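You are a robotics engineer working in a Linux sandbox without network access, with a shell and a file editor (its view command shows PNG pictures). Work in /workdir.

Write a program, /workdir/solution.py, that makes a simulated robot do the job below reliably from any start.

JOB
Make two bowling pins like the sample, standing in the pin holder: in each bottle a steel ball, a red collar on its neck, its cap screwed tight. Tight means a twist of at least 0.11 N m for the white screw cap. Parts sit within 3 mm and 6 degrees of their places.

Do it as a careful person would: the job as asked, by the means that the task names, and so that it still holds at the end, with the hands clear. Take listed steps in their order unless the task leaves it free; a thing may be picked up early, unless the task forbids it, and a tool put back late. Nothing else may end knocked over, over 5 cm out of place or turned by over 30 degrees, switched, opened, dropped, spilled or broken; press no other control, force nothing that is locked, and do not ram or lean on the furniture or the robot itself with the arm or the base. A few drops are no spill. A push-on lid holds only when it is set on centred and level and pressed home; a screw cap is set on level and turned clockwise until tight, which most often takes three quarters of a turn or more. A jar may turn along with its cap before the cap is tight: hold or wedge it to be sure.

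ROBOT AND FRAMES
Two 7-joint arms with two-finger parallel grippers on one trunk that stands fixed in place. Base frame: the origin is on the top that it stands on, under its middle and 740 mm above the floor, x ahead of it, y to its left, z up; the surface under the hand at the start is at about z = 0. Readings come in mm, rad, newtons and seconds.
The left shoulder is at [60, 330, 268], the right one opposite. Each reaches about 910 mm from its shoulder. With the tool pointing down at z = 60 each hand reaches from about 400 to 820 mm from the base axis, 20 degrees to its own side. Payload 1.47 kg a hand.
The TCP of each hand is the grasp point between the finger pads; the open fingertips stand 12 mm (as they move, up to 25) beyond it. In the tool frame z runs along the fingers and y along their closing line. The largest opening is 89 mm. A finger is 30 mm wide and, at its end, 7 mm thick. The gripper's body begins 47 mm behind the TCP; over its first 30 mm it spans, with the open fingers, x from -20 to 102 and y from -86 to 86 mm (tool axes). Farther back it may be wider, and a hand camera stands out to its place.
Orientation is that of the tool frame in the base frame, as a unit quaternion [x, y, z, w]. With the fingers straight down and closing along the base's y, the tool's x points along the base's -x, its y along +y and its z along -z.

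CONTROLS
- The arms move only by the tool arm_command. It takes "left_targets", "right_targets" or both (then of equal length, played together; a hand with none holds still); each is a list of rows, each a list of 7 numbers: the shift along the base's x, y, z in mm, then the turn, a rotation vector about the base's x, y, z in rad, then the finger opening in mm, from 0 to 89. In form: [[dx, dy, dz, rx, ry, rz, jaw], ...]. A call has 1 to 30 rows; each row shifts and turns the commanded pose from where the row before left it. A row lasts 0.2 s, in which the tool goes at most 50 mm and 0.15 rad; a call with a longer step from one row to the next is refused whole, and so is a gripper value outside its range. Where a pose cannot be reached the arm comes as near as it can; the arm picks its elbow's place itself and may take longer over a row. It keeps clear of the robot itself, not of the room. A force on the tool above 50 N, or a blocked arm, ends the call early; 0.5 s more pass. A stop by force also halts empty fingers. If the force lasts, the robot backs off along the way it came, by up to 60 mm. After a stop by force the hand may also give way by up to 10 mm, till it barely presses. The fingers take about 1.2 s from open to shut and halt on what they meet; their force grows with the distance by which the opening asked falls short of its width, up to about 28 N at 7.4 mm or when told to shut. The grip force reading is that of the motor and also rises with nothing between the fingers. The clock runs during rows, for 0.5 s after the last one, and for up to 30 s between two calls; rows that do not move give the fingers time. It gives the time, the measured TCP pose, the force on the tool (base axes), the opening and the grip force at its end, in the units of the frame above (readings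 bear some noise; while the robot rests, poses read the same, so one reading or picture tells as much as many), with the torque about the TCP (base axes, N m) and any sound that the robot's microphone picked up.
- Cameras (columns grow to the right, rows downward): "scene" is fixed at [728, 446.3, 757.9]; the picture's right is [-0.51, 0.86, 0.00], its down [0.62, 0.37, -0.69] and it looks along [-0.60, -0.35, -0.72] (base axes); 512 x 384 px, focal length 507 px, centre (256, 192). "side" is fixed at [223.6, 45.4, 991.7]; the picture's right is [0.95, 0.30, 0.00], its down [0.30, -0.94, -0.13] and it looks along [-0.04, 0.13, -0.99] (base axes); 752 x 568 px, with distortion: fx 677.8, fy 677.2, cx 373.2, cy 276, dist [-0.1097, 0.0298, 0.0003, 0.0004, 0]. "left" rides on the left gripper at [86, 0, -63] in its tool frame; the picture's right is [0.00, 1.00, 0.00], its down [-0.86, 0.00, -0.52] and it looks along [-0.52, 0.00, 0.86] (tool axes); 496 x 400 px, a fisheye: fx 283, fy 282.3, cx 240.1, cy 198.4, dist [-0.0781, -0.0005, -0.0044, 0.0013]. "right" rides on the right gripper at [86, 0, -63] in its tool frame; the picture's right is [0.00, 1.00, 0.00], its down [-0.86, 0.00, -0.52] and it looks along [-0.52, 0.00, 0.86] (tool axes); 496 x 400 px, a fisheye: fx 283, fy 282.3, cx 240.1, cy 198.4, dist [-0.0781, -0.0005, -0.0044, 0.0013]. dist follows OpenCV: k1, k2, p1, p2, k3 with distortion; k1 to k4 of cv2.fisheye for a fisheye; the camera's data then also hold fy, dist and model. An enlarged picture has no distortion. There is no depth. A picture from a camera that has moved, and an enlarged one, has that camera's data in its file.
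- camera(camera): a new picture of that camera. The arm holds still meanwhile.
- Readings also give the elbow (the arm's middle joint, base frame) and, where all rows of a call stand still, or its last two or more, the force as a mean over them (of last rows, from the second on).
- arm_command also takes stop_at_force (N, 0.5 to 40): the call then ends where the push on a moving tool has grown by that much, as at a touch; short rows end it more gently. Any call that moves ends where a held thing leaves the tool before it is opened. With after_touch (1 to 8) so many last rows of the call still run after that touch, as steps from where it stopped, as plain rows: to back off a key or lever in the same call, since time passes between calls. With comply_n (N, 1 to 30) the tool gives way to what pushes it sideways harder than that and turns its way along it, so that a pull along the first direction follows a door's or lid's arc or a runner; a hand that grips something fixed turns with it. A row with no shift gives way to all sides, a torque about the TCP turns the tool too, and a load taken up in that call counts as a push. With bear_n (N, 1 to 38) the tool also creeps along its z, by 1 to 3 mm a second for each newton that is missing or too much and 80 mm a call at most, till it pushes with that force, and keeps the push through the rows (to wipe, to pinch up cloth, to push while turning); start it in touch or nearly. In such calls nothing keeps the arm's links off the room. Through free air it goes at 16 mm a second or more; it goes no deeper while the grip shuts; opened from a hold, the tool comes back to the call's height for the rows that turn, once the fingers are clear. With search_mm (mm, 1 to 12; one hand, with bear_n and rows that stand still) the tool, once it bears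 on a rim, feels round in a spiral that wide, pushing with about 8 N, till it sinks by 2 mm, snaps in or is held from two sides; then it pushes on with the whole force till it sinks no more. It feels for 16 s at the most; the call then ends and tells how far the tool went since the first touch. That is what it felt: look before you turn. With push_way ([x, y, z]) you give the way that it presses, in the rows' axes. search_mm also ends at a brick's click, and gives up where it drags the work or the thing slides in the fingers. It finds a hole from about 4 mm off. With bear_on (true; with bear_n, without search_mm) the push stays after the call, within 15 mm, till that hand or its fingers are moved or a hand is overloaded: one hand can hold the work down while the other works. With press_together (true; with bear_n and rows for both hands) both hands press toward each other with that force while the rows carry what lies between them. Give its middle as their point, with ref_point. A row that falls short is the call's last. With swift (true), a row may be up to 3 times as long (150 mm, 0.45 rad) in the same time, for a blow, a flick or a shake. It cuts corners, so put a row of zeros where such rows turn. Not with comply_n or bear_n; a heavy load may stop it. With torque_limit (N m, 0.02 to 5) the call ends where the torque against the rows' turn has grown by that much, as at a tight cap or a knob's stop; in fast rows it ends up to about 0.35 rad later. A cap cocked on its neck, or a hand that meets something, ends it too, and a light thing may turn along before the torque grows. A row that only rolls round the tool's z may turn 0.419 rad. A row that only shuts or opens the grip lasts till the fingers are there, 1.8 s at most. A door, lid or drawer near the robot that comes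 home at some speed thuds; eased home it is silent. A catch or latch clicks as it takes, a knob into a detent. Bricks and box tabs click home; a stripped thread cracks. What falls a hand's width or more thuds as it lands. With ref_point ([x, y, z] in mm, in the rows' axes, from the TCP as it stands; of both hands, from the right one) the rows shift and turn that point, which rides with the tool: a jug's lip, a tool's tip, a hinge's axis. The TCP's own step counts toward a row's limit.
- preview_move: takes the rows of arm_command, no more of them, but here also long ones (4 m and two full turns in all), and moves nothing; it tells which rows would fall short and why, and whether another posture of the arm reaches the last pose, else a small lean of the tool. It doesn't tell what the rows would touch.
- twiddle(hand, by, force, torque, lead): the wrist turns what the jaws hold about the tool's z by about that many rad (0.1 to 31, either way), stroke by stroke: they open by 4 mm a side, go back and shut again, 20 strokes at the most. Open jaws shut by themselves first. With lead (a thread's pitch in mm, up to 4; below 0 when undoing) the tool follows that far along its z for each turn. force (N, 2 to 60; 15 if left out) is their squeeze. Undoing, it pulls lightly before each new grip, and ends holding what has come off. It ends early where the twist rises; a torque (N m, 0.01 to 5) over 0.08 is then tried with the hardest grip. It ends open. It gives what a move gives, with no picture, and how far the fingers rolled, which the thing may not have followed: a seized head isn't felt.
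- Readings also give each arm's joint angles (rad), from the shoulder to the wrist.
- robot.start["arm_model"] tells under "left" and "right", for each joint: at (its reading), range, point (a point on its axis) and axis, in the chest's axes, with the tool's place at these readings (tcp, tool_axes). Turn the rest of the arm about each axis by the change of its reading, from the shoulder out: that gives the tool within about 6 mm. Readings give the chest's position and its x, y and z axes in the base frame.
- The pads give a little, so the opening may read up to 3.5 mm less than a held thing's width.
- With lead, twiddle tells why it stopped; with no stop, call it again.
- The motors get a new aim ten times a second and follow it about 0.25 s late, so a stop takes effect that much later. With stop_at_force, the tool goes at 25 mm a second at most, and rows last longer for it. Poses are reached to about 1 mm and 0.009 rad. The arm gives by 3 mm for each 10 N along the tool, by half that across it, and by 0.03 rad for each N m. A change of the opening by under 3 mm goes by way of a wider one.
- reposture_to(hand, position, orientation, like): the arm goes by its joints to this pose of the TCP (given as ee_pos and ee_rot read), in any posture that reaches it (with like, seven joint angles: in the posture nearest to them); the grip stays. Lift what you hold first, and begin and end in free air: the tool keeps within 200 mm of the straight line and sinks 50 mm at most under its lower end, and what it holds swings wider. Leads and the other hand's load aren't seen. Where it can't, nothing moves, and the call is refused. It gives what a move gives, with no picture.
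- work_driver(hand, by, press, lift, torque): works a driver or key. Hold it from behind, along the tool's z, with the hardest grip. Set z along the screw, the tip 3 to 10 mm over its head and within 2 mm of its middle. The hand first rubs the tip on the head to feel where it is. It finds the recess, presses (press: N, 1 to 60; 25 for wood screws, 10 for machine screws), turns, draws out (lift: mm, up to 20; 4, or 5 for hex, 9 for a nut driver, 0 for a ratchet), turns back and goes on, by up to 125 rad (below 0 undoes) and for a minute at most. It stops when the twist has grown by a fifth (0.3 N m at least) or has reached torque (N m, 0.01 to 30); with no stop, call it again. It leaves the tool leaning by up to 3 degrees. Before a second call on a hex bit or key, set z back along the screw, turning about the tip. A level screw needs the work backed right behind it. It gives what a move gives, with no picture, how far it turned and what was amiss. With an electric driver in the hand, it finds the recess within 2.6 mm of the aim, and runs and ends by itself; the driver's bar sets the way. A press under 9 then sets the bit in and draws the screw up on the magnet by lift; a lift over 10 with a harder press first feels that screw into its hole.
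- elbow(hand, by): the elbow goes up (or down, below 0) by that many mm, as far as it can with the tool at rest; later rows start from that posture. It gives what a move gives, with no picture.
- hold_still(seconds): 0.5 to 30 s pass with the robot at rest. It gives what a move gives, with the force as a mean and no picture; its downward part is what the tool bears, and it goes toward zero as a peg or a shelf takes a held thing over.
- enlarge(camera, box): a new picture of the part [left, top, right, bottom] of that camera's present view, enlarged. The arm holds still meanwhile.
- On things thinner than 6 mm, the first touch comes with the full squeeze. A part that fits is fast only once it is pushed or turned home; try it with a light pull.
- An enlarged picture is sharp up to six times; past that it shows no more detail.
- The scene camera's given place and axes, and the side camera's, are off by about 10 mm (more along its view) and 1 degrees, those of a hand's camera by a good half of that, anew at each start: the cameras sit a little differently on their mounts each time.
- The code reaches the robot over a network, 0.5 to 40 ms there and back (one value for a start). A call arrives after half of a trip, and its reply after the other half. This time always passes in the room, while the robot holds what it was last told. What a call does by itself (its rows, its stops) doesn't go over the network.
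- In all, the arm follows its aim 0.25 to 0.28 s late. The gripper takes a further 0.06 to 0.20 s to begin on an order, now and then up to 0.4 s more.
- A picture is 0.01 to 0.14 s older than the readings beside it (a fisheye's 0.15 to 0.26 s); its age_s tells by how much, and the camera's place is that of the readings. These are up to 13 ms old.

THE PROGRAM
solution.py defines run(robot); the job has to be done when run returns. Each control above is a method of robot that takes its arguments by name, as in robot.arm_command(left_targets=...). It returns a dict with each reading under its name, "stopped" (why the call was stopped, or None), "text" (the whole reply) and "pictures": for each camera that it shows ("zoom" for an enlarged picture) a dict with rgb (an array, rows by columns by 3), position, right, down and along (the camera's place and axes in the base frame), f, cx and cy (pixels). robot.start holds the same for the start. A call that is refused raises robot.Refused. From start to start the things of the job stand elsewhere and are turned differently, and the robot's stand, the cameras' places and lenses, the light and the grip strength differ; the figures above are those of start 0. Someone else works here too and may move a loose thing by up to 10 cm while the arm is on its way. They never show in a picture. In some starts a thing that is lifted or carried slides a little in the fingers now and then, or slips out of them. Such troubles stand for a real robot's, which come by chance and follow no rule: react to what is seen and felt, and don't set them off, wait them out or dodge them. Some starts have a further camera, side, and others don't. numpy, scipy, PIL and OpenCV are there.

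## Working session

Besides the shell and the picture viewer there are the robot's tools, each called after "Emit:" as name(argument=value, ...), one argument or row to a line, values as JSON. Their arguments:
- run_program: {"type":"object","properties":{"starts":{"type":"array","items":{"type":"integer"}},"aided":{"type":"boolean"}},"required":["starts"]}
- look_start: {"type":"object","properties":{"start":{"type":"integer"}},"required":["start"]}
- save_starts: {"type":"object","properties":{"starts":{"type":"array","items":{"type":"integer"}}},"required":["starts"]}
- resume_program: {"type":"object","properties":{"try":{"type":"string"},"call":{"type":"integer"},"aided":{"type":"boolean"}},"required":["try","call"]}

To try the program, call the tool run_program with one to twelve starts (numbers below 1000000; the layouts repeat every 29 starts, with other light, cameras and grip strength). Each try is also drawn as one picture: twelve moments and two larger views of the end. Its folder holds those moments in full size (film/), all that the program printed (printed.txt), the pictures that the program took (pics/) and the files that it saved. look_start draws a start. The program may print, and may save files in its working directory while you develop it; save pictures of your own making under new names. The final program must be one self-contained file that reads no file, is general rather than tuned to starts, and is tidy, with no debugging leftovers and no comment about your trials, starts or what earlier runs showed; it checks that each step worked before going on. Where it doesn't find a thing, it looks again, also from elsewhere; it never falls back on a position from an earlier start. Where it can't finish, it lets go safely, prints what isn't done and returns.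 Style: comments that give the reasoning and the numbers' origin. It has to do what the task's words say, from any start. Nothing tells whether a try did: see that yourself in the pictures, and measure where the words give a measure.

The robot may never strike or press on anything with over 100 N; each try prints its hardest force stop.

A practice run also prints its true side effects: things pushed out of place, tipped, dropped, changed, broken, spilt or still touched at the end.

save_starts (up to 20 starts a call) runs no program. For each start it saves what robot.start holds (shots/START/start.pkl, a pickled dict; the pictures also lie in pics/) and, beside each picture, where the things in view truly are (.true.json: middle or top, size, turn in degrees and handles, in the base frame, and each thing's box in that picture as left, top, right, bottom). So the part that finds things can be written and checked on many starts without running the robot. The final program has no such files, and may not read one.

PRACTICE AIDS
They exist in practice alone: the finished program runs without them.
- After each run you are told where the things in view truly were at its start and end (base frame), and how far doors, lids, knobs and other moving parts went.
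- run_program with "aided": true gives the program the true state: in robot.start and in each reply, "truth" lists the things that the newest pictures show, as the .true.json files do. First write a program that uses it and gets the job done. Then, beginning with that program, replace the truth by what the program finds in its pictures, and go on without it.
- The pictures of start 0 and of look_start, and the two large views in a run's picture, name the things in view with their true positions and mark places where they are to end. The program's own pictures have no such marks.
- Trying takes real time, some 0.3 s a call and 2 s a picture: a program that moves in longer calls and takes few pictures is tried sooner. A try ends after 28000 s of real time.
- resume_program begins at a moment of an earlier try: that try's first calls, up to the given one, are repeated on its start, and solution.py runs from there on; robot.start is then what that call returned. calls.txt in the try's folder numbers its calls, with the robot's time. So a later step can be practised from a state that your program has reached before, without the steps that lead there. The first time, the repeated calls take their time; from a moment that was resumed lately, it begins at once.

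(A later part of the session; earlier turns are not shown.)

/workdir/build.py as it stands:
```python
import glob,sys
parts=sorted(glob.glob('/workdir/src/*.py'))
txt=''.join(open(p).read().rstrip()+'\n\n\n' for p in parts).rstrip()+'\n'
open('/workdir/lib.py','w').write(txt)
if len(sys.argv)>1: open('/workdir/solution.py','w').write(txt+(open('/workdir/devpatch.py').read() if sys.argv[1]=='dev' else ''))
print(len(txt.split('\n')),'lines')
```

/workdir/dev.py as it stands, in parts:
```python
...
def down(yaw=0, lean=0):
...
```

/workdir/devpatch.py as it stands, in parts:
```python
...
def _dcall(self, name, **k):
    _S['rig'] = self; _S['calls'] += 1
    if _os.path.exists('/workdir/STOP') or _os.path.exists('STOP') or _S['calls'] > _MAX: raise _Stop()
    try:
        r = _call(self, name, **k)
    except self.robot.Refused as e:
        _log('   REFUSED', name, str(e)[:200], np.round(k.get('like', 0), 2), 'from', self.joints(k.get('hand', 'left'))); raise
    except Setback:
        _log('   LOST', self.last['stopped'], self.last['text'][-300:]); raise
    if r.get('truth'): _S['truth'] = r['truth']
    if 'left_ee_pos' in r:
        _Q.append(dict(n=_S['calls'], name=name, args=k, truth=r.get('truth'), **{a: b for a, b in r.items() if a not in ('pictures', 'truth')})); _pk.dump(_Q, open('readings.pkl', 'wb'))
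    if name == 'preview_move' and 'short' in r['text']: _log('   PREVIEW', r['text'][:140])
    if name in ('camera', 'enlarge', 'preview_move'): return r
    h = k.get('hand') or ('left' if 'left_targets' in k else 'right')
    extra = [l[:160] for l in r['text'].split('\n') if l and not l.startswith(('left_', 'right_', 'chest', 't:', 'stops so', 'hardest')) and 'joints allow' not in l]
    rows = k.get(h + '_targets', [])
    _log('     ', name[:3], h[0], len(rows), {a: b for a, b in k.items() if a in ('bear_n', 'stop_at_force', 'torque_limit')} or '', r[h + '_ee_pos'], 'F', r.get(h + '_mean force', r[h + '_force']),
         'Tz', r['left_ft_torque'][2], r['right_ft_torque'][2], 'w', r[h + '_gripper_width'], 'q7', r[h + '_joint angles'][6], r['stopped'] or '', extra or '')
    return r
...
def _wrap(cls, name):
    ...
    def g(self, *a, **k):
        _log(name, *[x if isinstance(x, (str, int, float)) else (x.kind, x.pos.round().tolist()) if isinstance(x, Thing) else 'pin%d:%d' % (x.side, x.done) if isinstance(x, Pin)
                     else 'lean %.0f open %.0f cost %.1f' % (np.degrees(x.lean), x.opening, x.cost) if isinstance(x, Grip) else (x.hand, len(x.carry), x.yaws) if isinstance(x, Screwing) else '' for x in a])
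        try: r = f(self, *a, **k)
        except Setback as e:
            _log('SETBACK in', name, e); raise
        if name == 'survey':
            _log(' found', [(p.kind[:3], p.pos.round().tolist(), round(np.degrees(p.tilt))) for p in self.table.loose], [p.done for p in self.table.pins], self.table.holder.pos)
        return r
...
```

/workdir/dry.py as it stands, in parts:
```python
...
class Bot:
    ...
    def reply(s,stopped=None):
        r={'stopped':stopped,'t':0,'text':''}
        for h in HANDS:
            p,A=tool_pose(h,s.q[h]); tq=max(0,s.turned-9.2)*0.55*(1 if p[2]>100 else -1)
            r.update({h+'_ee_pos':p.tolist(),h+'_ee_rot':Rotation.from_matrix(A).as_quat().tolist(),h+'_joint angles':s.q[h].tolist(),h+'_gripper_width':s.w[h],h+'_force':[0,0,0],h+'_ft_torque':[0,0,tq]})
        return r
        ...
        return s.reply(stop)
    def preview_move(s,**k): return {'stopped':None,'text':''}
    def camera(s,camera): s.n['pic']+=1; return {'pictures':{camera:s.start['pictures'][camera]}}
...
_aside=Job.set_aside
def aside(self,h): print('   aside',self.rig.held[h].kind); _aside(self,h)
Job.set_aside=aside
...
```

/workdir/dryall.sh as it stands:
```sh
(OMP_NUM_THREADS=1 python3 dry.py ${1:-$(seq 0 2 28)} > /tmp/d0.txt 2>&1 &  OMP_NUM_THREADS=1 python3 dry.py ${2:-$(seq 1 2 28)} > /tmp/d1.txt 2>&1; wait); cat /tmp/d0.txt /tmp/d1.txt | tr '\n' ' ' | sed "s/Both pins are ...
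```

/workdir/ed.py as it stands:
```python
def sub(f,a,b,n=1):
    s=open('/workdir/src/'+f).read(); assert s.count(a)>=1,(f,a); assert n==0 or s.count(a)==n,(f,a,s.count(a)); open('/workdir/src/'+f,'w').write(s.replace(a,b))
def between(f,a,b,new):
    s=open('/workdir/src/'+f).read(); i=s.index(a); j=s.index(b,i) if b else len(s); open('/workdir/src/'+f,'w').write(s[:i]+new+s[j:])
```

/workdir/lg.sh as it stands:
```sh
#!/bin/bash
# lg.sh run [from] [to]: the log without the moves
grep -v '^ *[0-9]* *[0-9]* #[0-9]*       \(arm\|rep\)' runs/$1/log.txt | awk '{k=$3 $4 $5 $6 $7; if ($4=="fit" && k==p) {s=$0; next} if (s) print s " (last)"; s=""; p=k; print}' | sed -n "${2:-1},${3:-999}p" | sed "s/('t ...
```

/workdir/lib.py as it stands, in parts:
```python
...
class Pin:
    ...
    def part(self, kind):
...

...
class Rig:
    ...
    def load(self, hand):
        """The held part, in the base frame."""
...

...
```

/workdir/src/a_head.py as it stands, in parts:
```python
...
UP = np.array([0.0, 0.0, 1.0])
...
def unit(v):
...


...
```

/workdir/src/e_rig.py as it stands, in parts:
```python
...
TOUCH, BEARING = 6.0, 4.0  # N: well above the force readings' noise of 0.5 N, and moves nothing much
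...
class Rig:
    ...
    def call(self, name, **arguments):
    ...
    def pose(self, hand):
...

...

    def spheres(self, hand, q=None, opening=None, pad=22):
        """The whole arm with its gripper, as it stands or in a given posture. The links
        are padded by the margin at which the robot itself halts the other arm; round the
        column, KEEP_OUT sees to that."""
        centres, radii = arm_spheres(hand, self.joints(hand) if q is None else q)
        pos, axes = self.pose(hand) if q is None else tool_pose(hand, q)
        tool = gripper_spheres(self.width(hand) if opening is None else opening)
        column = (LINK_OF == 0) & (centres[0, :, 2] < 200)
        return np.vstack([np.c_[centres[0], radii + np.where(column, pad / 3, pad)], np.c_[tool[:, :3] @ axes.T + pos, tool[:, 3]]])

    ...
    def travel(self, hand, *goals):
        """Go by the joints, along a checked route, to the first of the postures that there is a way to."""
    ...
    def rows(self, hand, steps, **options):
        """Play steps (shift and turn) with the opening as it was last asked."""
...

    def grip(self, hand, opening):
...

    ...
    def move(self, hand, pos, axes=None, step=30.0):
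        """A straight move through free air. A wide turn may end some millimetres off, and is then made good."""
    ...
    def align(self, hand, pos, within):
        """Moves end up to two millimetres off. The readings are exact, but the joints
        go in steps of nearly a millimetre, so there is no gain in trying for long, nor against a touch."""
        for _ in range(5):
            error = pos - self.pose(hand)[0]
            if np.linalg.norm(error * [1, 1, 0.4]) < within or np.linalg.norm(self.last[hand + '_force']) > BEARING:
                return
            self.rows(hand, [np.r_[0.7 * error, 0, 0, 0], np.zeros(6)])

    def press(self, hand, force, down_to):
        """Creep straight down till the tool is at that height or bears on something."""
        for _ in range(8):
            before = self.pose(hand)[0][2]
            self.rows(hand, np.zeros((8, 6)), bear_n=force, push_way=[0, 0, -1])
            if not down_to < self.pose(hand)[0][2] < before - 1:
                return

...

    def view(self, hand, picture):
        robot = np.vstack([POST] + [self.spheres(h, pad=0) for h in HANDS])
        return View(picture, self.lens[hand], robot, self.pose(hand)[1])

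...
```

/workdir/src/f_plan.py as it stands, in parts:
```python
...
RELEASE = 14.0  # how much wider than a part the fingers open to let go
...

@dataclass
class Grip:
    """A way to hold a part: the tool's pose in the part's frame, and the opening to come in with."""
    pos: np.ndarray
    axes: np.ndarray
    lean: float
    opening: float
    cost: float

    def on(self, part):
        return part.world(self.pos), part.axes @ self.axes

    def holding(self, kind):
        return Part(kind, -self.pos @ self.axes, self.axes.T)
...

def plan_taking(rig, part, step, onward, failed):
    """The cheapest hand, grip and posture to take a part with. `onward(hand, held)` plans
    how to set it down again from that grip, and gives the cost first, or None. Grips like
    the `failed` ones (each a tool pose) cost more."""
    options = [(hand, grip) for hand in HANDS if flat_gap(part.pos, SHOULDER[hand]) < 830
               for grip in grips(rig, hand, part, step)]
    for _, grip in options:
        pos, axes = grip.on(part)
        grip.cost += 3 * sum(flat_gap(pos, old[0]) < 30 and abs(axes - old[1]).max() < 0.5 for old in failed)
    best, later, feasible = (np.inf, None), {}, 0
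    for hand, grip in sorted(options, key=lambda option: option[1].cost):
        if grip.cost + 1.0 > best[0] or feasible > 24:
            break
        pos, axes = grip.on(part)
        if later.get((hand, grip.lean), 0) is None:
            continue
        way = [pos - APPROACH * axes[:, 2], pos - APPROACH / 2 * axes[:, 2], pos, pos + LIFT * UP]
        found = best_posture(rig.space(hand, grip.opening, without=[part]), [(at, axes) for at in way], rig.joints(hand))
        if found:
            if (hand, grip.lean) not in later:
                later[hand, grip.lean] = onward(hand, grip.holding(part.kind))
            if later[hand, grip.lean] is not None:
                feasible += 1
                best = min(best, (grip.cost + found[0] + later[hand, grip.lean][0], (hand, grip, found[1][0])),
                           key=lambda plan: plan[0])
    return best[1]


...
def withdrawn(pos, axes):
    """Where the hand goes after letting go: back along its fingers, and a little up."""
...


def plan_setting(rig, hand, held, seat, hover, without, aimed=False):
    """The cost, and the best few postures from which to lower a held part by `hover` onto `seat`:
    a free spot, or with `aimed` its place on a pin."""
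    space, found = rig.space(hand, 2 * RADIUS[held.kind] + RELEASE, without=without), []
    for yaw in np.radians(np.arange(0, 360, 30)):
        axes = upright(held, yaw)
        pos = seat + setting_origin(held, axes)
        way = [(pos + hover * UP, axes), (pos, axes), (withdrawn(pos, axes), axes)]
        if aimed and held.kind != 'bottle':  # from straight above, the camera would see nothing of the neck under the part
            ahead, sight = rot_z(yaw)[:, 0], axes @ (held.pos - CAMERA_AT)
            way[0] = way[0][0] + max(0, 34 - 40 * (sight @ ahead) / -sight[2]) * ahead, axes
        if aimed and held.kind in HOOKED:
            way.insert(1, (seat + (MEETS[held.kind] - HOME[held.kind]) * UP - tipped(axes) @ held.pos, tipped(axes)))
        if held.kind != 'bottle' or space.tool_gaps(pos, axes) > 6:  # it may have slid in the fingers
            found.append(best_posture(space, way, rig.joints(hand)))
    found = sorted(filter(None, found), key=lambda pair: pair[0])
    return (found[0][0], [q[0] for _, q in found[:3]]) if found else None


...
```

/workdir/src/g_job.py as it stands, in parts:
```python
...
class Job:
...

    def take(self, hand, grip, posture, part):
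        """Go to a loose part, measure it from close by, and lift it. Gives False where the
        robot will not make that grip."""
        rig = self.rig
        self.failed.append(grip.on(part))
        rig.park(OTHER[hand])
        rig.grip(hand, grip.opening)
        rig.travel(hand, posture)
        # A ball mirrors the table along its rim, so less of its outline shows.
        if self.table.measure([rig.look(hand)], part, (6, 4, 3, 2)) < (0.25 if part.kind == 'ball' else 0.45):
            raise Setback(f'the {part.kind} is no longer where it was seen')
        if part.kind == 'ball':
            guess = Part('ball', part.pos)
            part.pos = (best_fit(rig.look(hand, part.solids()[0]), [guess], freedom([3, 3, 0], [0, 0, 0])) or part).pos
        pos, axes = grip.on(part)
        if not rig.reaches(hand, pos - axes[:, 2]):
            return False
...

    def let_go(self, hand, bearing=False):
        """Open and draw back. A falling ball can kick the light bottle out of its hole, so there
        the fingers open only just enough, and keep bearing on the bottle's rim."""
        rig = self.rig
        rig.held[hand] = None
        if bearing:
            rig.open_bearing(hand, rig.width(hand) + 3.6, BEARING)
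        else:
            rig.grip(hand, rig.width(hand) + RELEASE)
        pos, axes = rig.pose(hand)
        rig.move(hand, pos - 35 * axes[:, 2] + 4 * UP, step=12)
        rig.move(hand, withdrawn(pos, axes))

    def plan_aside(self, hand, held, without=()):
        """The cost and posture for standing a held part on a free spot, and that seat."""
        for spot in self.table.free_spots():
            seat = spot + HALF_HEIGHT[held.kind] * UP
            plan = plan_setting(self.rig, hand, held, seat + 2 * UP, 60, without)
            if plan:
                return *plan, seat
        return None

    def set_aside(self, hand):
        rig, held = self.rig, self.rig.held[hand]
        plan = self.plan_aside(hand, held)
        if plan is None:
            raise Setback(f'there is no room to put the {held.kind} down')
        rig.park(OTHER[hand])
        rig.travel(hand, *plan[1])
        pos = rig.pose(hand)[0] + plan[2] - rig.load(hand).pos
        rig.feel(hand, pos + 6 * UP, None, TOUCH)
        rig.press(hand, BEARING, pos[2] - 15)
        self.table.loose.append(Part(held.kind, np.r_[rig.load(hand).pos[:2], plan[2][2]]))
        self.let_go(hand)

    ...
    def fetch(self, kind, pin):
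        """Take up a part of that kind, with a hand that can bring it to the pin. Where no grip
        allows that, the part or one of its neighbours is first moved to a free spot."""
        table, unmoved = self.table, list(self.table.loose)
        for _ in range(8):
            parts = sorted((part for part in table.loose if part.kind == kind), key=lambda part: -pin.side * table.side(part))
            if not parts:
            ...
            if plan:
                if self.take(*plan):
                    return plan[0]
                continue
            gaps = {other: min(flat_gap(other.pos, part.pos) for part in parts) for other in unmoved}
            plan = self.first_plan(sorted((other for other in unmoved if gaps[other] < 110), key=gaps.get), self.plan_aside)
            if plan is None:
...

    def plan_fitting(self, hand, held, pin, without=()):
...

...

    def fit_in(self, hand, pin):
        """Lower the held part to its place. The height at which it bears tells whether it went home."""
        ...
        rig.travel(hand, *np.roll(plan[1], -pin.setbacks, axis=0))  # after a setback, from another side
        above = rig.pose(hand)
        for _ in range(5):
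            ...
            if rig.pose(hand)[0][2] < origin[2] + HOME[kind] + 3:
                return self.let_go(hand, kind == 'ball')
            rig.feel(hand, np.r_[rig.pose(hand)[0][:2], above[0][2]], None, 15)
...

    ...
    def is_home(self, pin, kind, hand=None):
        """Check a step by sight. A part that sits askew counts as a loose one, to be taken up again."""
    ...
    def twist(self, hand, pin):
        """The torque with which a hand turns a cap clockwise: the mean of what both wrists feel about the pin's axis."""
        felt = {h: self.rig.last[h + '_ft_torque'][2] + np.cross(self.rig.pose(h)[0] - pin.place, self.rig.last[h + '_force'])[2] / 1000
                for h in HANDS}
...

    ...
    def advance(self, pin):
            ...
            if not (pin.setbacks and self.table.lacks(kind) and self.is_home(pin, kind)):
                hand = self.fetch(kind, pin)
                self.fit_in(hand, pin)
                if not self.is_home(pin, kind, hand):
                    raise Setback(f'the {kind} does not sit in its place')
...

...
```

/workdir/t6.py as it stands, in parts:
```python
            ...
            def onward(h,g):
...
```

```bash
cd /workdir; cat > /tmp/e.py <<'E'
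from ed import *
between('e_rig.py','    def press(self','    def view(self','''    def press(self, hand, down_to):
        """Creep straight down till the tool is at that height or bears on something. A part that
        sticks on a chamfer is pushed toward its place, so the hand follows a sideways force."""
        for _ in range(8):
            before = self.pose(hand)[0][2]
            aside = self.rows(hand, np.zeros((8, 6)), bear_n=BEARING, push_way=[0, 0, -1])[hand + '_mean force'] * (1 - UP)
            height = self.pose(hand)[0][2]
            if height > down_to + 2 and np.linalg.norm(aside) > 1:
                self.rows(hand, [np.r_[1.2 * unit(aside), 0, 0, 0], np.zeros(6)])
            elif not down_to < height < before - 1:
                return

''')
sub('g_job.py','rig.press(hand, BEARING, ','rig.press(hand, ',3)
between('g_job.py','    def let_go(self','    def plan_aside','''    def let_go(self, hand):
        """Open and draw back. A falling ball can kick the light bottle out of its hole, so at
        first the fingers open only just enough for it, and stay over the bottle's rim."""
        rig, width = self.rig, self.rig.width(hand)
        kind, rig.held[hand] = rig.held[hand].kind, None
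        if kind == 'ball':
            rig.grip(hand, width + 3.6)
            rig.call('hold_still', seconds=1)
        rig.grip(hand, width + RELEASE)
        pos, axes = rig.pose(hand)
        rig.move(hand, pos - 35 * axes[:, 2] + 4 * UP, step=12)
        rig.move(hand, withdrawn(pos, axes))

''')
sub('g_job.py',"return self.let_go(hand, kind == 'ball')","return self.let_go(hand)")
sub('f_plan.py','''def plan_taking(rig, part, step, onward, failed):
    """The cheapest hand, grip and posture to take a part with. `onward(hand, held)` plans
    how to set it down again from that grip, and gives the cost first, or None. Grips like
    the `failed` ones (each a tool pose) cost more."""''','''@dataclass
class Taking:
    """A part, the hand and grip for it, the posture to come from, and the plan for setting it down."""
    part: Part
    hand: str
    grip: Grip
    posture: np.ndarray
    onward: tuple


def plan_taking(rig, part, step, onward, failed):
    """The cheapest way to take a part. `onward(hand, held)` plans how to set it down again from
    that grip, and gives the cost first, or None. Grips like the `failed` tool poses cost more."""''')
between('f_plan.py','            if later[hand, grip.lean] is not None:','    return best[1]','''            if then := later[hand, grip.lean]:
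                feasible += 1
                best = min(best, (grip.cost + found[0] + then[0], Taking(part, hand, grip, found[1][0], then)), key=lambda pair: pair[0])
''')
sub('f_plan.py','''    return (found[0][0], [q[0] for _, q in found[:3]]) if found else None''','''    return (found[0][0] + 2 / len(found), [q[0] for _, q in found[:3]]) if found else None  # few ways mean a tight spot''')
sub('g_job.py','''    def take(self, hand, grip, posture, part):''','''    def take(self, plan):''')
sub('g_job.py','''        rig = self.rig
        self.failed.append(grip.on(part))''','''        rig, part, hand, grip = self.rig, plan.part, plan.hand, plan.grip
        self.failed.append(grip.on(part))''')
sub('g_job.py','''        rig.travel(hand, posture)
        # A ball mirrors''','''        rig.travel(hand, plan.posture)
        # A ball mirrors''')
sub('g_job.py','''    def set_aside(self, hand):
        rig, held = self.rig, self.rig.held[hand]
        plan = self.plan_aside(hand, held)
''','''    def set_aside(self, hand, planned=None):
        rig, held = self.rig, self.rig.held[hand]
        plan = self.plan_aside(hand, held) or planned
''')
sub('g_job.py','''            if plan:
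                return *plan, part
''','''            if plan:
                return plan
''')
sub('g_job.py','''                if self.take(*plan):
                    return plan[0]
''','''                if self.take(plan):
                    return plan
''')
sub('g_job.py','''            if self.take(*plan):
                unmoved.remove(plan[3])
                self.set_aside(plan[0])
''','''            if self.take(plan):
                unmoved.remove(plan.part)
                self.set_aside(plan.hand, plan.onward)
''')
between('g_job.py','    def fit_in(self','        above = rig.pose','''    def fit_in(self, hand, pin, planned):
        """Lower the held part to its place. The height at which it bears tells whether it went home."""
        rig = self.rig
        kind, plan = rig.held[hand].kind, self.plan_fitting(hand, rig.held[hand], pin) or planned
        rig.travel(hand, *np.roll(plan[1], -pin.setbacks, axis=0))  # after a setback, from another side
''')
sub('g_job.py','''                hand = self.fetch(kind, pin)
                self.fit_in(hand, pin)
                if not self.is_home(pin, kind, hand):''','''                plan = self.fetch(kind, pin)
                self.fit_in(plan.hand, pin, plan.onward)
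                if not self.is_home(pin, kind, plan.hand):''')
sub('../devpatch.py',"""else 'lean %.0f open %.0f cost %.1f' % (np.degrees(x.lean), x.opening, x.cost) if isinstance(x, Grip)""","""else '%s lean %.0f open %.0f cost %.1f %s %s' % (x.hand, np.degrees(x.grip.lean), x.grip.opening, x.grip.cost, x.part.kind, x.part.pos.round()) if isinstance(x, Taking)""")
sub('../devpatch.py',"if name in ('camera', 'enlarge', 'preview_move'): return r","if name in ('camera', 'enlarge', 'preview_move', 'hold_still'): return r")
E
python3 /tmp/e.py && python3 build.py; sed -i "s/h+'_force':\[0,0,0\],/h+'_force':[0,0,0],h+'_mean force':[0,0,0],/; s/def aside(self,h): print('   aside',self.rig.held\[h\].kind); _aside(self,h)/def aside(self,h,*a): print('   aside',self.rig.held[h].kind); _aside(self,h,*a)/; s/    def preview_move(s/    def hold_still(s,seconds): return s.reply()\n    def preview_move(s/" dry.py; bash dryall.sh "28 8" "11 12"; python3 build.py dev
```

```text
1816 lines
28: ok 53+200 23s 8: ok 51+196 19s 11: ok 61+193 21s 12: ok 52+202 23s 
1816 lines
```

```bash
cd /workdir; cat > /tmp/e.py <<'E'
from ed import *
sub('e_rig.py','''    def spheres(self''','''    def force(self, hand):
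        """The force on the tool; after rows that stood still it comes as a mean."""
        return np.array(self.last.get(hand + '_mean force', self.last[hand + '_force']))

    def spheres(self''')
sub('e_rig.py',"np.linalg.norm(self.last[hand + '_force'])","np.linalg.norm(self.force(hand))")
sub('e_rig.py','''            aside = self.rows(hand, np.zeros((8, 6)), bear_n=BEARING, push_way=[0, 0, -1])[hand + '_mean force'] * (1 - UP)
            height = self.pose(hand)[0][2]
''','''            self.rows(hand, np.zeros((8, 6)), bear_n=BEARING, push_way=[0, 0, -1])
            height, aside = self.pose(hand)[0][2], self.force(hand) * [1, 1, 0]
''')
sub('g_job.py',"self.rig.last[h + '_force']","self.rig.force(h)")
E
python3 /tmp/e.py && python3 build.py && python3 build.py dev; ls runs/046_start128/film; python3 -c "
import cv2; i=cv2.imread('runs/046_start128/film.png'); print(i.shape); cv2.imwrite('v/m.png', i[int(i.shape[0]*0.55):])"
```

```text
1820 lines
1820 lines
00_0s.png
01_23s.png
02_58s.png
03_88s.png
04_114s.png
05_149s.png
06_188s.png
07_233s.png
08_289s.png
09_385s.png
10_479s.png
11_585s.png
(1000, 1280, 3)
```

View /workdir/v/m.png

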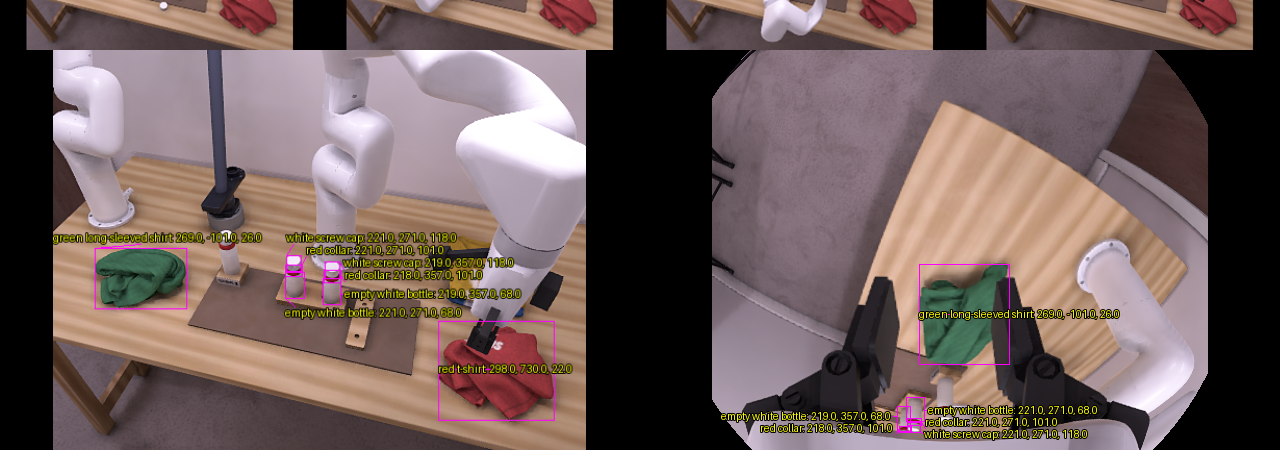

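Emit:
run_program(
  starts=[153,158,159,160,161,162,163,164,165,166,167,173],
  aided=true,
)

```text
start 153: the program ran to its end; ended at 554 s after 338 calls; force stops 0; side effects: none; picture: runs/047_start153/film.png
truly, at the start (base frame, mm): empty white bottle middle [471.0, 98.0, 19.0], turned 97.0 degrees; steel ball middle [147.0, 167.0, 8.0], turned -159.0 degrees; red collar middle [447.0, 133.0, 5.0], turned 109.0 degrees; empty white bottle middle [324.0, -22.0, 62.0], turned -174.0 degrees; steel ball middle [296.0, 378.0, 14.0], turned 177.0 degrees; red collar middle [400.0, 262.0, 11.0], turned 152.0 degrees; white screw cap middle [289.0, 429.0, 10.0], turned 113.0 degrees; white screw cap middle [132.0, 191.0, 10.0], turned -112.0 degrees; pin work board middle [310.0, 160.0, 73.0], turned 90.0 degrees; red t-shirt middle [348.0, 580.0, 22.0]; pin holder middle [270.0, 160.0, 15.0], turned 90.0 degrees; green long-sleeved shirt middle [319.0, -251.0, 26.0]; folded t-shirt middle [89.0, 550.0, 31.0], turned 91.0 degrees; folded t-shirt middle [89.0, 558.0, 10.0], turned 89.0 degrees
truly, at the end (base frame, mm): empty white bottle middle [269.0, 202.0, 68.0], turned -52.0 degrees; steel ball middle [272.0, 116.0, 24.0], turned 65.0 degrees; red collar middle [272.0, 114.0, 101.0], turned 109.0 degrees; empty white bottle middle [272.0, 116.0, 68.0], turned -140.0 degrees; steel ball middle [269.0, 202.0, 24.0], turned 159.0 degrees; red collar middle [269.0, 202.0, 101.0], turned 171.0 degrees; white screw cap middle [269.0, 202.0, 118.0], turned -102.0 degrees; white screw cap middle [272.0, 116.0, 118.0], turned 31.0 degrees; red t-shirt middle [348.0, 580.0, 22.0]; green long-sleeved shirt middle [319.0, -251.0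, 26.0]; folded t-shirt middle [89.0, 550.0, 31.0], turned 91.0 degrees; folded t-shirt middle [89.0, 558.0, 10.0], turned 89.0 degrees
Both pins are made.

start 158: the program ran to its end; ended at 537 s after 324 calls; force stops 0; side effects: none; picture: runs/047_start158/film.png
truly, at the start (base frame, mm): empty white bottle middle [125.0, 244.0, 56.0], turned -2.0 degrees; steel ball middle [180.0, 396.0, 14.0], turned -6.0 degrees; red collar middle [325.0, 261.0, 11.0], turned -86.0 degrees; empty white bottle middle [405.0, 236.0, 56.0], turned -67.0 degrees; steel ball middle [265.0, 391.0, 14.0], turned 143.0 degrees; red collar middle [300.0, 492.0, 5.0], turned 9.0 degrees; white screw cap middle [307.0, -15.0, 16.0], turned 66.0 degrees; white screw cap middle [108.0, 56.0, 10.0], turned -124.0 degrees; folded t-shirt middle [39.0, 600.0, 31.0], turned 91.0 degrees; folded t-shirt middle [40.0, 608.0, 10.0], turned 89.0 degrees; red t-shirt middle [298.0, 630.0, 22.0]; pin work board middle [260.0, 210.0, 73.0], turned 90.0 degrees; green long-sleeved shirt middle [269.0, -201.0, 26.0]; pin holder middle [220.0, 210.0, 15.0], turned 90.0 degrees
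truly, at the end (base frame, mm): empty white bottle middle [219.0, 255.0, 68.0], turned 72.0 degrees; steel ball middle [219.0, 255.0, 24.0], turned -57.0 degrees; red collar middle [220.0, 169.0, 101.0], turned -75.0 degrees; empty white bottle middle [220.0, 169.0, 68.0], turned -86.0 degrees; steel ball middle [220.0, 169.0, 24.0], turned 82.0 degrees; red collar middle [219.0, 256.0, 101.0], turned -80.0 degrees; white screw cap middle [220.0, 169.0, 118.0], turned -77.0 degrees; white screw cap middle [219.0, 255.0, 118.0], turned 52.0 degrees; red t-shirt middle [298.0, 630.0, 22.0]; green long-sleeved shirt middle [269.0, -201.0, 26.0]
Both pins are made.

start 159: the program ran to its end; ended at 539 s after 338 calls; force stops 0; side effects: none; picture: runs/047_start159/film.png
truly, at the start (base frame, mm): empty white bottle middle [374.0, 332.0, 62.0], turned -148.0 degrees; steel ball middle [159.0, 452.0, 8.0], turned -56.0 degrees; red collar middle [275.0, 536.0, 5.0], turned -40.0 degrees; empty white bottle middle [135.0, 155.0, 56.0], turned -85.0 degrees; steel ball middle [165.0, 497.0, 8.0], turned -79.0 degrees; red collar middle [449.0, 358.0, 5.0], turned -78.0 degrees; white screw cap middle [400.0, 187.0, 16.0], turned -103.0 degrees; white screw cap middle [399.0, 249.0, 16.0], turned -141.0 degrees; folded t-shirt middle [89.0, 650.0, 31.0], turned 91.0 degrees; folded t-shirt middle [90.0, 658.0, 10.0], turned 89.0 degrees; green long-sleeved shirt middle [319.0, -151.0, 26.0]; pin work board middle [310.0, 260.0, 73.0], turned 90.0 degrees; pin holder middle [270.0, 260.0, 15.0], turned 90.0 degrees; red t-shirt middle [348.0, 680.0, 22.0]
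truly, at the end (base frame, mm): empty white bottle middle [269.0, 303.0, 68.0], turned -172.0 degrees; steel ball middle [272.0, 216.0, 24.0], turned -141.0 degrees; red collar middle [268.0, 303.0, 101.0], turned -172.0 degrees; empty white bottle middle [272.0, 216.0, 68.0], turned -94.0 degrees; steel ball middle [269.0, 303.0, 24.0], turned 137.0 degrees; red collar middle [272.0, 215.0, 101.0], turned -102.0 degrees; white screw cap middle [272.0, 216.0, 118.0], turned 110.0 degrees; white screw cap middle [269.0, 303.0, 118.0], turned 108.0 degrees; red t-shirt middle [348.0, 680.0, 22.0]; green long-sleeved shirt middle [319.0, -151.0, 26.0]; folded t-shirt middle [89.0, 650.0, 31.0], turned 91.0 degrees; folded t-shirt middle [90.0, 658.0, 10.0], turned 89.0 degrees
Both pins are made.

start 160: the program ran to its end; ended at 613 s after 366 calls; force stops 0; side effects: none; picture: runs/047_start160/film.png
truly, at the start (base frame, mm): empty white bottle middle [106.0, 67.0, 56.0], turned 92.0 degrees; steel ball middle [389.0, 32.0, 8.0], turned 152.0 degrees; red collar middle [30.0, 232.0, 5.0], turned 56.0 degrees; empty white bottle middle [103.0, 137.0, 56.0], turned -86.0 degrees; steel ball middle [299.0, 120.0, 14.0], turned -171.0 degrees; red collar middle [234.0, 285.0, 11.0], turned 110.0 degrees; white screw cap middle [350.0, 119.0, 16.0], turned -129.0 degrees; white screw cap middle [320.0, -84.0, 16.0], turned -123.0 degrees; red t-shirt middle [298.0, 530.0, 22.0]; pin work board middle [260.0, 110.0, 73.0], turned 90.0 degrees; pin holder middle [220.0, 110.0, 15.0], turned 90.0 degrees; folded t-shirt middle [39.0, 500.0, 31.0], turned 91.0 degrees
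truly, at the end (base frame, mm): empty white bottle middle [220.0, 69.0, 68.0], turned 114.0 degrees; steel ball middle [220.0, 69.0, 24.0], turned -43.0 degrees; red collar middle [-37.0, 239.0, 5.0], turned 53.0 degrees; empty white bottle middle [221.0, 154.0, 68.0], turned -82.0 degrees; steel ball middle [221.0, 154.0, 24.0], turned 85.0 degrees; red collar middle [219.0, 68.0, 101.0], turned 142.0 degrees; white screw cap middle [221.0, 154.0, 118.0], turned 57.0 degrees; white screw cap middle [220.0, 69.0, 118.0], turned 58.0 degrees; red t-shirt middle [298.0, 530.0, 22.0]; green long-sleeved shirt middle [269.0, -301.0, 26.0]
Setback: the right hand did not get hold of the collar
Setback: no collar was found
Both pins are made.

start 161: the program ran to its end; ended at 525 s after 339 calls; force stops 0; side effects: none; picture: runs/047_start161/film.png
truly, at the start (base frame, mm): empty white bottle middle [404.0, 86.0, 62.0], turned 154.0 degrees; steel ball middle [408.0, 297.0, 14.0], turned -27.0 degrees; red collar middle [377.0, 206.0, 11.0], turned 5.0 degrees; empty white bottle middle [466.0, 263.0, 56.0], turned 118.0 degrees; steel ball middle [455.0, 149.0, 8.0], turned -122.0 degrees; red collar middle [204.0, 331.0, 10.0], turned -82.0 degrees; white screw cap middle [408.0, 382.0, 16.0], turned 48.0 degrees; white screw cap middle [303.0, 68.0, 16.0], turned -28.0 degrees; red t-shirt middle [348.0, 630.0, 22.0]; pin work board middle [310.0, 210.0, 73.0], turned 90.0 degrees; green long-sleeved shirt middle [319.0, -201.0, 26.0]; pin holder middle [270.0, 210.0, 15.0], turned 90.0 degrees
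truly, at the end (base frame, mm): empty white bottle middle [272.0, 165.0, 68.0], turned 149.0 degrees; steel ball middle [269.0, 253.0, 24.0], turned -174.0 degrees; red collar middle [272.0, 165.0, 101.0], turned -1.0 degrees; empty white bottle middle [269.0, 253.0, 68.0], turned 108.0 degrees; steel ball middle [272.0, 165.0, 24.0], turned 134.0 degrees; red collar middle [269.0, 252.0, 101.0], turned -71.0 degrees; white screw cap middle [269.0, 253.0, 118.0], turned -135.0 degrees; white screw cap middle [272.0, 165.0, 118.0], turned -172.0 degrees; red t-shirt middle [348.0, 630.0, 22.0]; green long-sleeved shirt middle [319.0, -201.0, 26.0]; folded t-shirt middle [89.0, 600.0, 31.0], turned 91.0 degrees; folded t-shirt middle [90.0, 608.0, 10.0], turned 89.0 degrees
Both pins are made.

start 162: the program ran to its end; ended at 556 s after 346 calls; force stops 0; side effects: none; picture: runs/047_start162/film.png
truly, at the start (base frame, mm): empty white bottle middle [324.0, 66.0, 62.0], turned 96.0 degrees; steel ball middle [266.0, -24.0, 14.0], turned 33.0 degrees; red collar middle [80.0, 196.0, 5.0], turned 126.0 degrees; empty white bottle middle [90.0, 14.0, 56.0], turned -37.0 degrees; steel ball middle [411.0, 69.0, 8.0], turned -140.0 degrees; red collar middle [208.0, 399.0, 11.0], turned 166.0 degrees; white screw cap middle [405.0, 117.0, 10.0], turned -138.0 degrees; white screw cap middle [344.0, 370.0, 16.0], turned 54.0 degrees; red t-shirt middle [298.0, 580.0, 22.0]; pin work board middle [260.0, 160.0, 73.0], turned 90.0 degrees; green long-sleeved shirt middle [269.0, -251.0, 26.0]; pin holder middle [220.0, 160.0, 15.0], turned 90.0 degrees; folded t-shirt middle [39.0, 550.0, 31.0], turned 91.0 degrees
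truly, at the end (base frame, mm): empty white bottle middle [218.0, 205.0, 68.0], turned 125.0 degrees; steel ball middle [218.0, 119.0, 24.0], turned 80.0 degrees; red collar middle [217.0, 119.0, 101.0], turned 150.0 degrees; empty white bottle middle [218.0, 119.0, 68.0], turned -67.0 degrees; steel ball middle [218.0, 205.0, 24.0], turned -117.0 degrees; red collar middle [218.0, 204.0, 101.0], turned -116.0 degrees; white screw cap middle [218.0, 119.0, 118.0], turned 77.0 degrees; white screw cap middle [218.0, 205.0, 118.0], turned -178.0 degrees; red t-shirt middle [298.0, 580.0, 22.0]; green long-sleeved shirt middle [269.0, -251.0, 26.0]
Both pins are made.

start 163: the program ran to its end; ended at 557 s after 334 calls; force stops 0; side effects: none; picture: runs/047_start163/film.png
truly, at the start (base frame, mm): empty white bottle middle [354.0, -48.0, 62.0], turned -18.0 degrees; steel ball middle [408.0, 234.0, 14.0], turned 167.0 degrees; red collar middle [156.0, 265.0, 5.0], turned 79.0 degrees; empty white bottle middle [376.0, 337.0, 62.0], turned 131.0 degrees; steel ball middle [175.0, 78.0, 8.0], turned -137.0 degrees; red collar middle [465.0, 246.0, 5.0], turned 52.0 degrees; white screw cap middle [449.0, 102.0, 10.0], turned -90.0 degrees; white screw cap middle [220.0, 279.0, 16.0], turned 1.0 degrees; red t-shirt middle [348.0, 580.0, 22.0]; pin work board middle [310.0, 160.0, 73.0], turned 90.0 degrees; green long-sleeved shirt middle [319.0, -251.0, 26.0]; pin holder middle [270.0, 160.0, 15.0], turned 90.0 degrees
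truly, at the end (base frame, mm): empty white bottle middle [274.0, 116.0, 68.0], turned 29.0 degrees; steel ball middle [273.0, 203.0, 24.0], turned 158.0 degrees; red collar middle [274.0, 203.0, 101.0], turned 77.0 degrees; empty white bottle middle [273.0, 203.0, 68.0], turned 124.0 degrees; steel ball middle [274.0, 116.0, 24.0], turned -165.0 degrees; red collar middle [274.0, 116.0, 101.0], turned 51.0 degrees; white screw cap middle [274.0, 116.0, 118.0], turned 126.0 degrees; white screw cap middle [273.0, 203.0, 118.0], turned -172.0 degrees; red t-shirt middle [348.0, 580.0, 22.0]; green long-sleeved shirt middle [319.0, -251.0, 26.0]; folded t-shirt middle [89.0, 550.0, 31.0], turned 91.0 degrees; folded t-shirt middle [90.0, 558.0, 10.0], turned 89.0 degrees
Both pins are made.

start 164: the program ran to its end; ended at 617 s after 363 calls; force stops 0; side effects: none; picture: runs/047_start164/film.png
truly, at the start (base frame, mm): empty white bottle middle [341.0, 136.0, 62.0], turned 26.0 degrees; steel ball middle [132.0, 44.0, 8.0], turned 49.0 degrees; red collar middle [110.0, 234.0, 5.0], turned -30.0 degrees; empty white bottle middle [392.0, 253.0, 56.0], turned -177.0 degrees; steel ball middle [381.0, 73.0, 8.0], turned -82.0 degrees; red collar middle [372.0, 375.0, 9.0], turned 160.0 degrees; white screw cap middle [352.0, 309.0, 16.0], turned 164.0 degrees; white screw cap middle [286.0, 270.0, 16.0], turned -91.0 degrees; pin work board middle [260.0, 210.0, 73.0], turned 90.0 degrees; red t-shirt middle [298.0, 630.0, 22.0]; pin holder middle [220.0, 210.0, 15.0], turned 90.0 degrees; green long-sleeved shirt middle [269.0, -201.0, 26.0]
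truly, at the end (base frame, mm): empty white bottle middle [220.0, 171.0, 68.0], turned 35.0 degrees; steel ball middle [220.0, 171.0, 24.0], turned 25.0 degrees; red collar middle [220.0, 171.0, 101.0], turned -31.0 degrees; empty white bottle middle [220.0, 256.0, 68.0], turned -150.0 degrees; steel ball middle [220.0, 256.0, 24.0], turned -45.0 degrees; red collar middle [221.0, 256.0, 101.0], turned 133.0 degrees; white screw cap middle [220.0, 256.0, 118.0], turned 72.0 degrees; white screw cap middle [220.0, 171.0, 118.0], turned 33.0 degrees; red t-shirt middle [298.0, 630.0, 22.0]; green long-sleeved shirt middle [269.0, -201.0, 26.0]
Setback: the right hand did not get hold of the cap
Both pins are made.

start 165: the program ran to its end; ended at 591 s after 358 calls; force stops 0; side effects: none; picture: runs/047_start165/film.png
truly, at the start (base frame, mm): empty white bottle middle [428.0, 40.0, 19.0], turned -77.0 degrees; steel ball middle [84.0, 135.0, 8.0], turned -62.0 degrees; red collar middle [294.0, 336.0, 11.0], turned 37.0 degrees; empty white bottle middle [415.0, -88.0, 56.0], turned -164.0 degrees; steel ball middle [148.0, -6.0, 8.0], turned -75.0 degrees; red collar middle [57.0, 134.0, 5.0], turned 159.0 degrees; white screw cap middle [140.0, 187.0, 10.0], turned -33.0 degrees; white screw cap middle [402.0, 82.0, 10.0], turned -37.0 degrees; red t-shirt middle [298.0, 530.0, 22.0]; pin work board middle [260.0, 110.0, 73.0], turned 90.0 degrees; pin holder middle [220.0, 110.0, 15.0], turned 90.0 degrees; folded t-shirt middle [39.0, 500.0, 31.0], turned 91.0 degrees; folded t-shirt middle [40.0, 508.0, 10.0], turned 89.0 degrees
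truly, at the end (base frame, mm): empty white bottle middle [220.0, 154.0, 68.0], turned 37.0 degrees; steel ball middle [220.0, 154.0, 24.0], turned -69.0 degrees; red collar middle [221.0, 155.0, 101.0], turned 38.0 degrees; empty white bottle middle [220.0, 67.0, 68.0], turned -165.0 degrees; steel ball middle [220.0, 67.0, 24.0], turned -92.0 degrees; red collar middle [219.0, 67.0, 101.0], turned 161.0 degrees; white screw cap middle [220.0, 154.0, 118.0], turned 169.0 degrees; white screw cap middle [220.0, 67.0, 118.0], turned 154.0 degrees; red t-shirt middle [298.0, 530.0, 22.0]; green long-sleeved shirt middle [269.0, -301.0, 26.0]
Setback: the ball is no longer where it was seen
Both pins are made.

start 166: the program ran to its end; ended at 624 s after 378 calls; force stops 0; side effects: none; picture: runs/047_start166/film.png
truly, at the start (base frame, mm): empty white bottle middle [486.0, 23.0, 19.0], turned 93.0 degrees; steel ball middle [179.0, 169.0, 8.0], turned -160.0 degrees; red collar middle [169.0, 301.0, 5.0], turned 8.0 degrees; empty white bottle middle [369.0, 187.0, 62.0], turned -90.0 degrees; steel ball middle [319.0, 408.0, 14.0], turned 31.0 degrees; red collar middle [201.0, 389.0, 9.0], turned 72.0 degrees; white screw cap middle [435.0, 151.0, 10.0], turned -154.0 degrees; white screw cap middle [370.0, 386.0, 16.0], turned -154.0 degrees; red t-shirt middle [348.0, 580.0, 22.0]; pin work board middle [310.0, 160.0, 73.0], turned 90.0 degrees; pin holder middle [270.0, 160.0, 15.0], turned 90.0 degrees; green long-sleeved shirt middle [319.0, -251.0, 26.0]; folded t-shirt middle [89.0, 550.0, 31.0], turned 91.0 degrees; folded t-shirt middle [89.0, 558.0, 10.0], turned 89.0 degrees
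truly, at the end (base frame, mm): empty white bottle middle [271.0, 115.0, 68.0], turned -151.0 degrees; steel ball middle [271.0, 115.0, 24.0], turned 111.0 degrees; red collar middle [271.0, 116.0, 101.0], turned 70.0 degrees; empty white bottle middle [270.0, 201.0, 68.0], turned -92.0 degrees; steel ball middle [270.0, 201.0, 24.0], turned -25.0 degrees; red collar middle [270.0, 201.0, 101.0], turned 95.0 degrees; white screw cap middle [271.0, 115.0, 118.0], turned 32.0 degrees; white screw cap middle [270.0, 201.0, 118.0], turned -5.0 degrees; red t-shirt middle [348.0, 580.0, 22.0]; green long-sleeved shirt middle [319.0, -251.0, 26.0]; folded t-shirt middle [89.0, 550.0, 31.0], turned 91.0 degrees; folded t-shirt middle [89.0, 558.0, 10.0], turned 89.0 degrees
Setback: the fingers met something on their way to the collar
Both pins are made.

start 167: the program ran to its end; ended at 622 s after 368 calls; force stops 0; side effects: none; picture: runs/047_start167/film.png
truly, at the start (base frame, mm): empty white bottle middle [386.0, 346.0, 62.0], turned -84.0 degrees; steel ball middle [171.0, 502.0, 8.0], turned -103.0 degrees; red collar middle [423.0, 478.0, 9.0], turned -69.0 degrees; empty white bottle middle [395.0, 72.0, 62.0], turned -1.0 degrees; steel ball middle [186.0, 434.0, 8.0], turned -55.0 degrees; red collar middle [270.0, 535.0, 5.0], turned -128.0 degrees; white screw cap middle [470.0, 278.0, 10.0], turned -157.0 degrees; white screw cap middle [464.0, 150.0, 10.0], turned -62.0 degrees; folded t-shirt middle [89.0, 650.0, 31.0], turned 91.0 degrees; green long-sleeved shirt middle [319.0, -151.0, 26.0]; pin work board middle [310.0, 260.0, 73.0], turned 90.0 degrees; folded t-shirt middle [90.0, 658.0, 10.0], turned 89.0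 degrees; pin holder middle [270.0, 260.0, 15.0], turned 90.0 degrees; red t-shirt middle [348.0, 680.0, 22.0]
truly, at the end (base frame, mm): empty white bottle middle [269.0, 304.0, 68.0], turned -110.0 degrees; steel ball middle [269.0, 304.0, 24.0], turned -84.0 degrees; red collar middle [268.0, 219.0, 101.0], turned 17.0 degrees; empty white bottle middle [268.0, 218.0, 68.0], turned 47.0 degrees; steel ball middle [268.0, 218.0, 24.0], turned 99.0 degrees; red collar middle [268.0, 303.0, 101.0], turned 172.0 degrees; white screw cap middle [269.0, 304.0, 118.0], turned -5.0 degrees; white screw cap middle [268.0, 218.0, 118.0], turned 111.0 degrees; red t-shirt middle [348.0, 680.0, 22.0]; green long-sleeved shirt middle [319.0, -151.0, 26.0]; folded t-shirt middle [89.0, 650.0, 31.0], turned 91.0 degrees; folded t-shirt middle [90.0, 658.0, 10.0], turned 89.0 degrees
Setback: the right hand did not get hold of the cap
Both pins are made.

start 173: the program ran to its end; ended at 578 s after 344 calls; force stops 0; side effects: none; picture: runs/047_start173/film.png
truly, at the start (base frame, mm): empty white bottle middle [381.0, 169.0, 56.0], turned -90.0 degrees; steel ball middle [388.0, 404.0, 8.0], turned -44.0 degrees; red collar middle [358.0, 485.0, 11.0], turned 124.0 degrees; empty white bottle middle [250.0, 103.0, 62.0], turned 63.0 degrees; steel ball middle [113.0, 192.0, 8.0], turned -90.0 degrees; red collar middle [314.0, 332.0, 11.0], turned 34.0 degrees; white screw cap middle [398.0, 579.0, 10.0], turned -77.0 degrees; white screw cap middle [74.0, 452.0, 10.0], turned 146.0 degrees; green long-sleeved shirt middle [269.0, -101.0, 26.0]; red t-shirt middle [298.0, 730.0, 22.0]; pin work board middle [260.0, 310.0, 73.0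], turned 90.0 degrees; pin holder middle [220.0, 310.0, 15.0], turned 90.0 degrees
truly, at the end (base frame, mm): empty white bottle middle [218.0, 355.0, 68.0], turned 180.0 degrees; steel ball middle [218.0, 355.0, 24.0], turned -80.0 degrees; red collar middle [218.0, 356.0, 101.0], turned 22.0 degrees; empty white bottle middle [220.0, 270.0, 68.0], turned 62.0 degrees; steel ball middle [220.0, 270.0, 24.0], turned -145.0 degrees; red collar middle [221.0, 270.0, 101.0], turned 32.0 degrees; white screw cap middle [218.0, 355.0, 118.0], turned -46.0 degrees; white screw cap middle [220.0, 270.0, 118.0], turned -164.0 degrees; red t-shirt middle [298.0, 730.0, 22.0]; green long-sleeved shirt middle [269.0, -101.0, 26.0]
Both pins are made.
```

```bash
cd /workdir; awk '/advance pin1:2/{f=1} f' runs/047_start160/log.txt | sed "s/('true', /(/; s/  */ /g; s/ Tz.* w / w /" | cut -c1-190 | grep -v "rep " | sed -n 1,22p;  W=190 ./lg.sh 047_start160 | grep -A6 "is_home pin1:2"; python3 - <<'E'
import pickle
Q=pickle.load(open('/workdir/runs/047_start160/readings.pkl','rb'))
last=None
for q in Q:
    c=[t['centre'] for t in (q['truth'] or []) if 'collar' in t['name'] and t['centre'][0]<100]
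    if c and c!=last: print(q['n'],q['name'],c); last=c
E
W=150 ./lg.sh 047_start166 | grep -B4 -A4 "SETBACK in take"
```

```text
 547 298 #186 advance pin1:2
 547 298 #186 SETBACK in advance no collar was found
 547 298 #186 clear_away
 550 301 #187 survey -1
 614 329 #210 found [('cap', [350.0, 118.0, 16.0], 0), ('cap', [320.0, -86.0, 16.0], 0)] [3, 2] [219.9 108.9 0. ]
 614 329 #210 advance pin1:2
 614 329 #210 is_home pin1:2 collar
 623 336 #212 fit inspect<is_home v50 collar 0.92/36 [218.4 153.1 90.2] moved [ -1.6 1.2 -10.8] tilt 12.0 ([220.0, 67.0, 101.0], 0)
 623 336 #212 fit inspect<is_home v50 collar 0.18/147 [222.8 148.6 109.8] moved [ 2.8 -3.3 -0.5] tilt 9.9 ([220.0, 67.0, 101.0], 0)
 623 336 #212 fit inspect<is_home v50 collar 0.17/201 [220.4 151.4 128.5] moved [ 0.4 -0.5 8.8] tilt 9.5 ([220.0, 67.0, 101.0], 0)
 624 336 #212 fit inspect<is_home v50 collar 0.17/198 [220.7 151.5 128.9] moved [ 0.7 -0.4 -0.1] tilt 13.1 ([220.0, 67.0, 101.0], 0)
 624 336 #212 advance pin-1:3
 624 336 #212 take left lean 0 open 51 cost 0.0 cap [320. -86. 16.]
 626 339 #213 arm l 1 [220.3, 151.9, 202.0] F [-0.21, -0.36, 0.01] w 51.4 q7 -2.281 
 632 341 #215 fit measure<take v51 cap 0.98/131 [320.6 -84.3 15.5] moved [0.7 1.3 0. ] tilt 0.0 ([320.0, -84.0, 16.0], 0)
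 633 342 #217 arm l 3 [320.4, -83.8, 84.3] F [-0.2, 0.1, -0.2] w 50.9 q7 -1.468 
 636 346 #218 arm l 12 {'stop_at_force': 6.0} [320.1, -84.1, 37.8] F [0.2, -0.4, 0.1] w 50.9 q7 -1.461 
 637 346 #219 arm l 2 [321.2, -84.8, 35.8] F [0.5, 0.0, -0.6] w 50.9 q7 -1.461 
 640 348 #220 arm l 1 [321.2, -84.8, 35.9] F [-0.13, 0.05, 0.14] w 30.7 q7 -1.461 
 642 349 #221 arm l 4 {'stop_at_force': 15} [321.0, -83.7, 48.1] F [-0.2, -0.7, 0.4] w 30.7 q7 -1.464 
 644 350 #222 arm l 4 [319.3, -82.4, 119.9] F [-0.5, 0.0, 0.9] w 30.7 q7 -1.48 
 644 350 #222 fit_in left pin-1:3 
 614 329 #210 is_home pin1:2 collar
 623 336 #212 fit inspect<is_home v50 collar 0.92/36 [218.4 153.1 90.2] moved [ -1.6 1.2 -10.8] tilt 12.0 ([220.0, 67.0, 101.0], 0)
 624 336 #212 fit inspect<is_home v50 collar 0.17/198 [220.7 151.5 128.9] moved [ 0.7 -0.4 -0.1] tilt 13.1 ([220.0, 67.0, 101.0], 0) (last)
 624 336 #212 advance pin-1:3
 624 336 #212 take left lean 0 open 51 cost 0.0 cap [320. -86. 16.]
 632 341 #215 fit measure<take v51 cap 0.98/131 [320.6 -84.3 15.5] moved [0.7 1.3 0. ] tilt 0.0 ([320.0, -84.0, 16.0], 0)
 644 350 #222 fit_in left pin-1:3 
1 reposture_to [[30.0, 232.0, 5.0]]
127 arm_command [[-37.0, 239.0, 5.0]]
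 390 198 #126 fit locate<holds_ball v24 bottle 1.00/243 [273.6 199.5 67.2] moved [ 0.2 -0.7 -0.8] tilt 0.0 ([272.0, 201.0, 68.0], 0)
 390 198 #126 advance pin-1:2
 392 198 #126 take right lean 15 open 57 cost 1.2 collar [169. 301. 5.]
 406 210 #130 fit measure<take v25 collar 0.97/108 [168.1 300.5 5. ] moved [-1.4 -0.5 0. ] tilt 0.0 ([169.0, 301.0, 5.0], 0)
 409 214 #133 SETBACK in take the fingers met something on their way to the collar
 409 214 #133 SETBACK in advance the fingers met something on their way to the collar
 409 214 #133 clear_away
 416 221 #136 survey 1
 479 254 #157 found [('cap', [435.0, 150.0, 10.0], 0), ('cap', [370.0, 386.0, 16.0], 0), ('col', [201.0, 389.0, 9.0], 14), ('col', [169.0, 301.0, 5.0]
```

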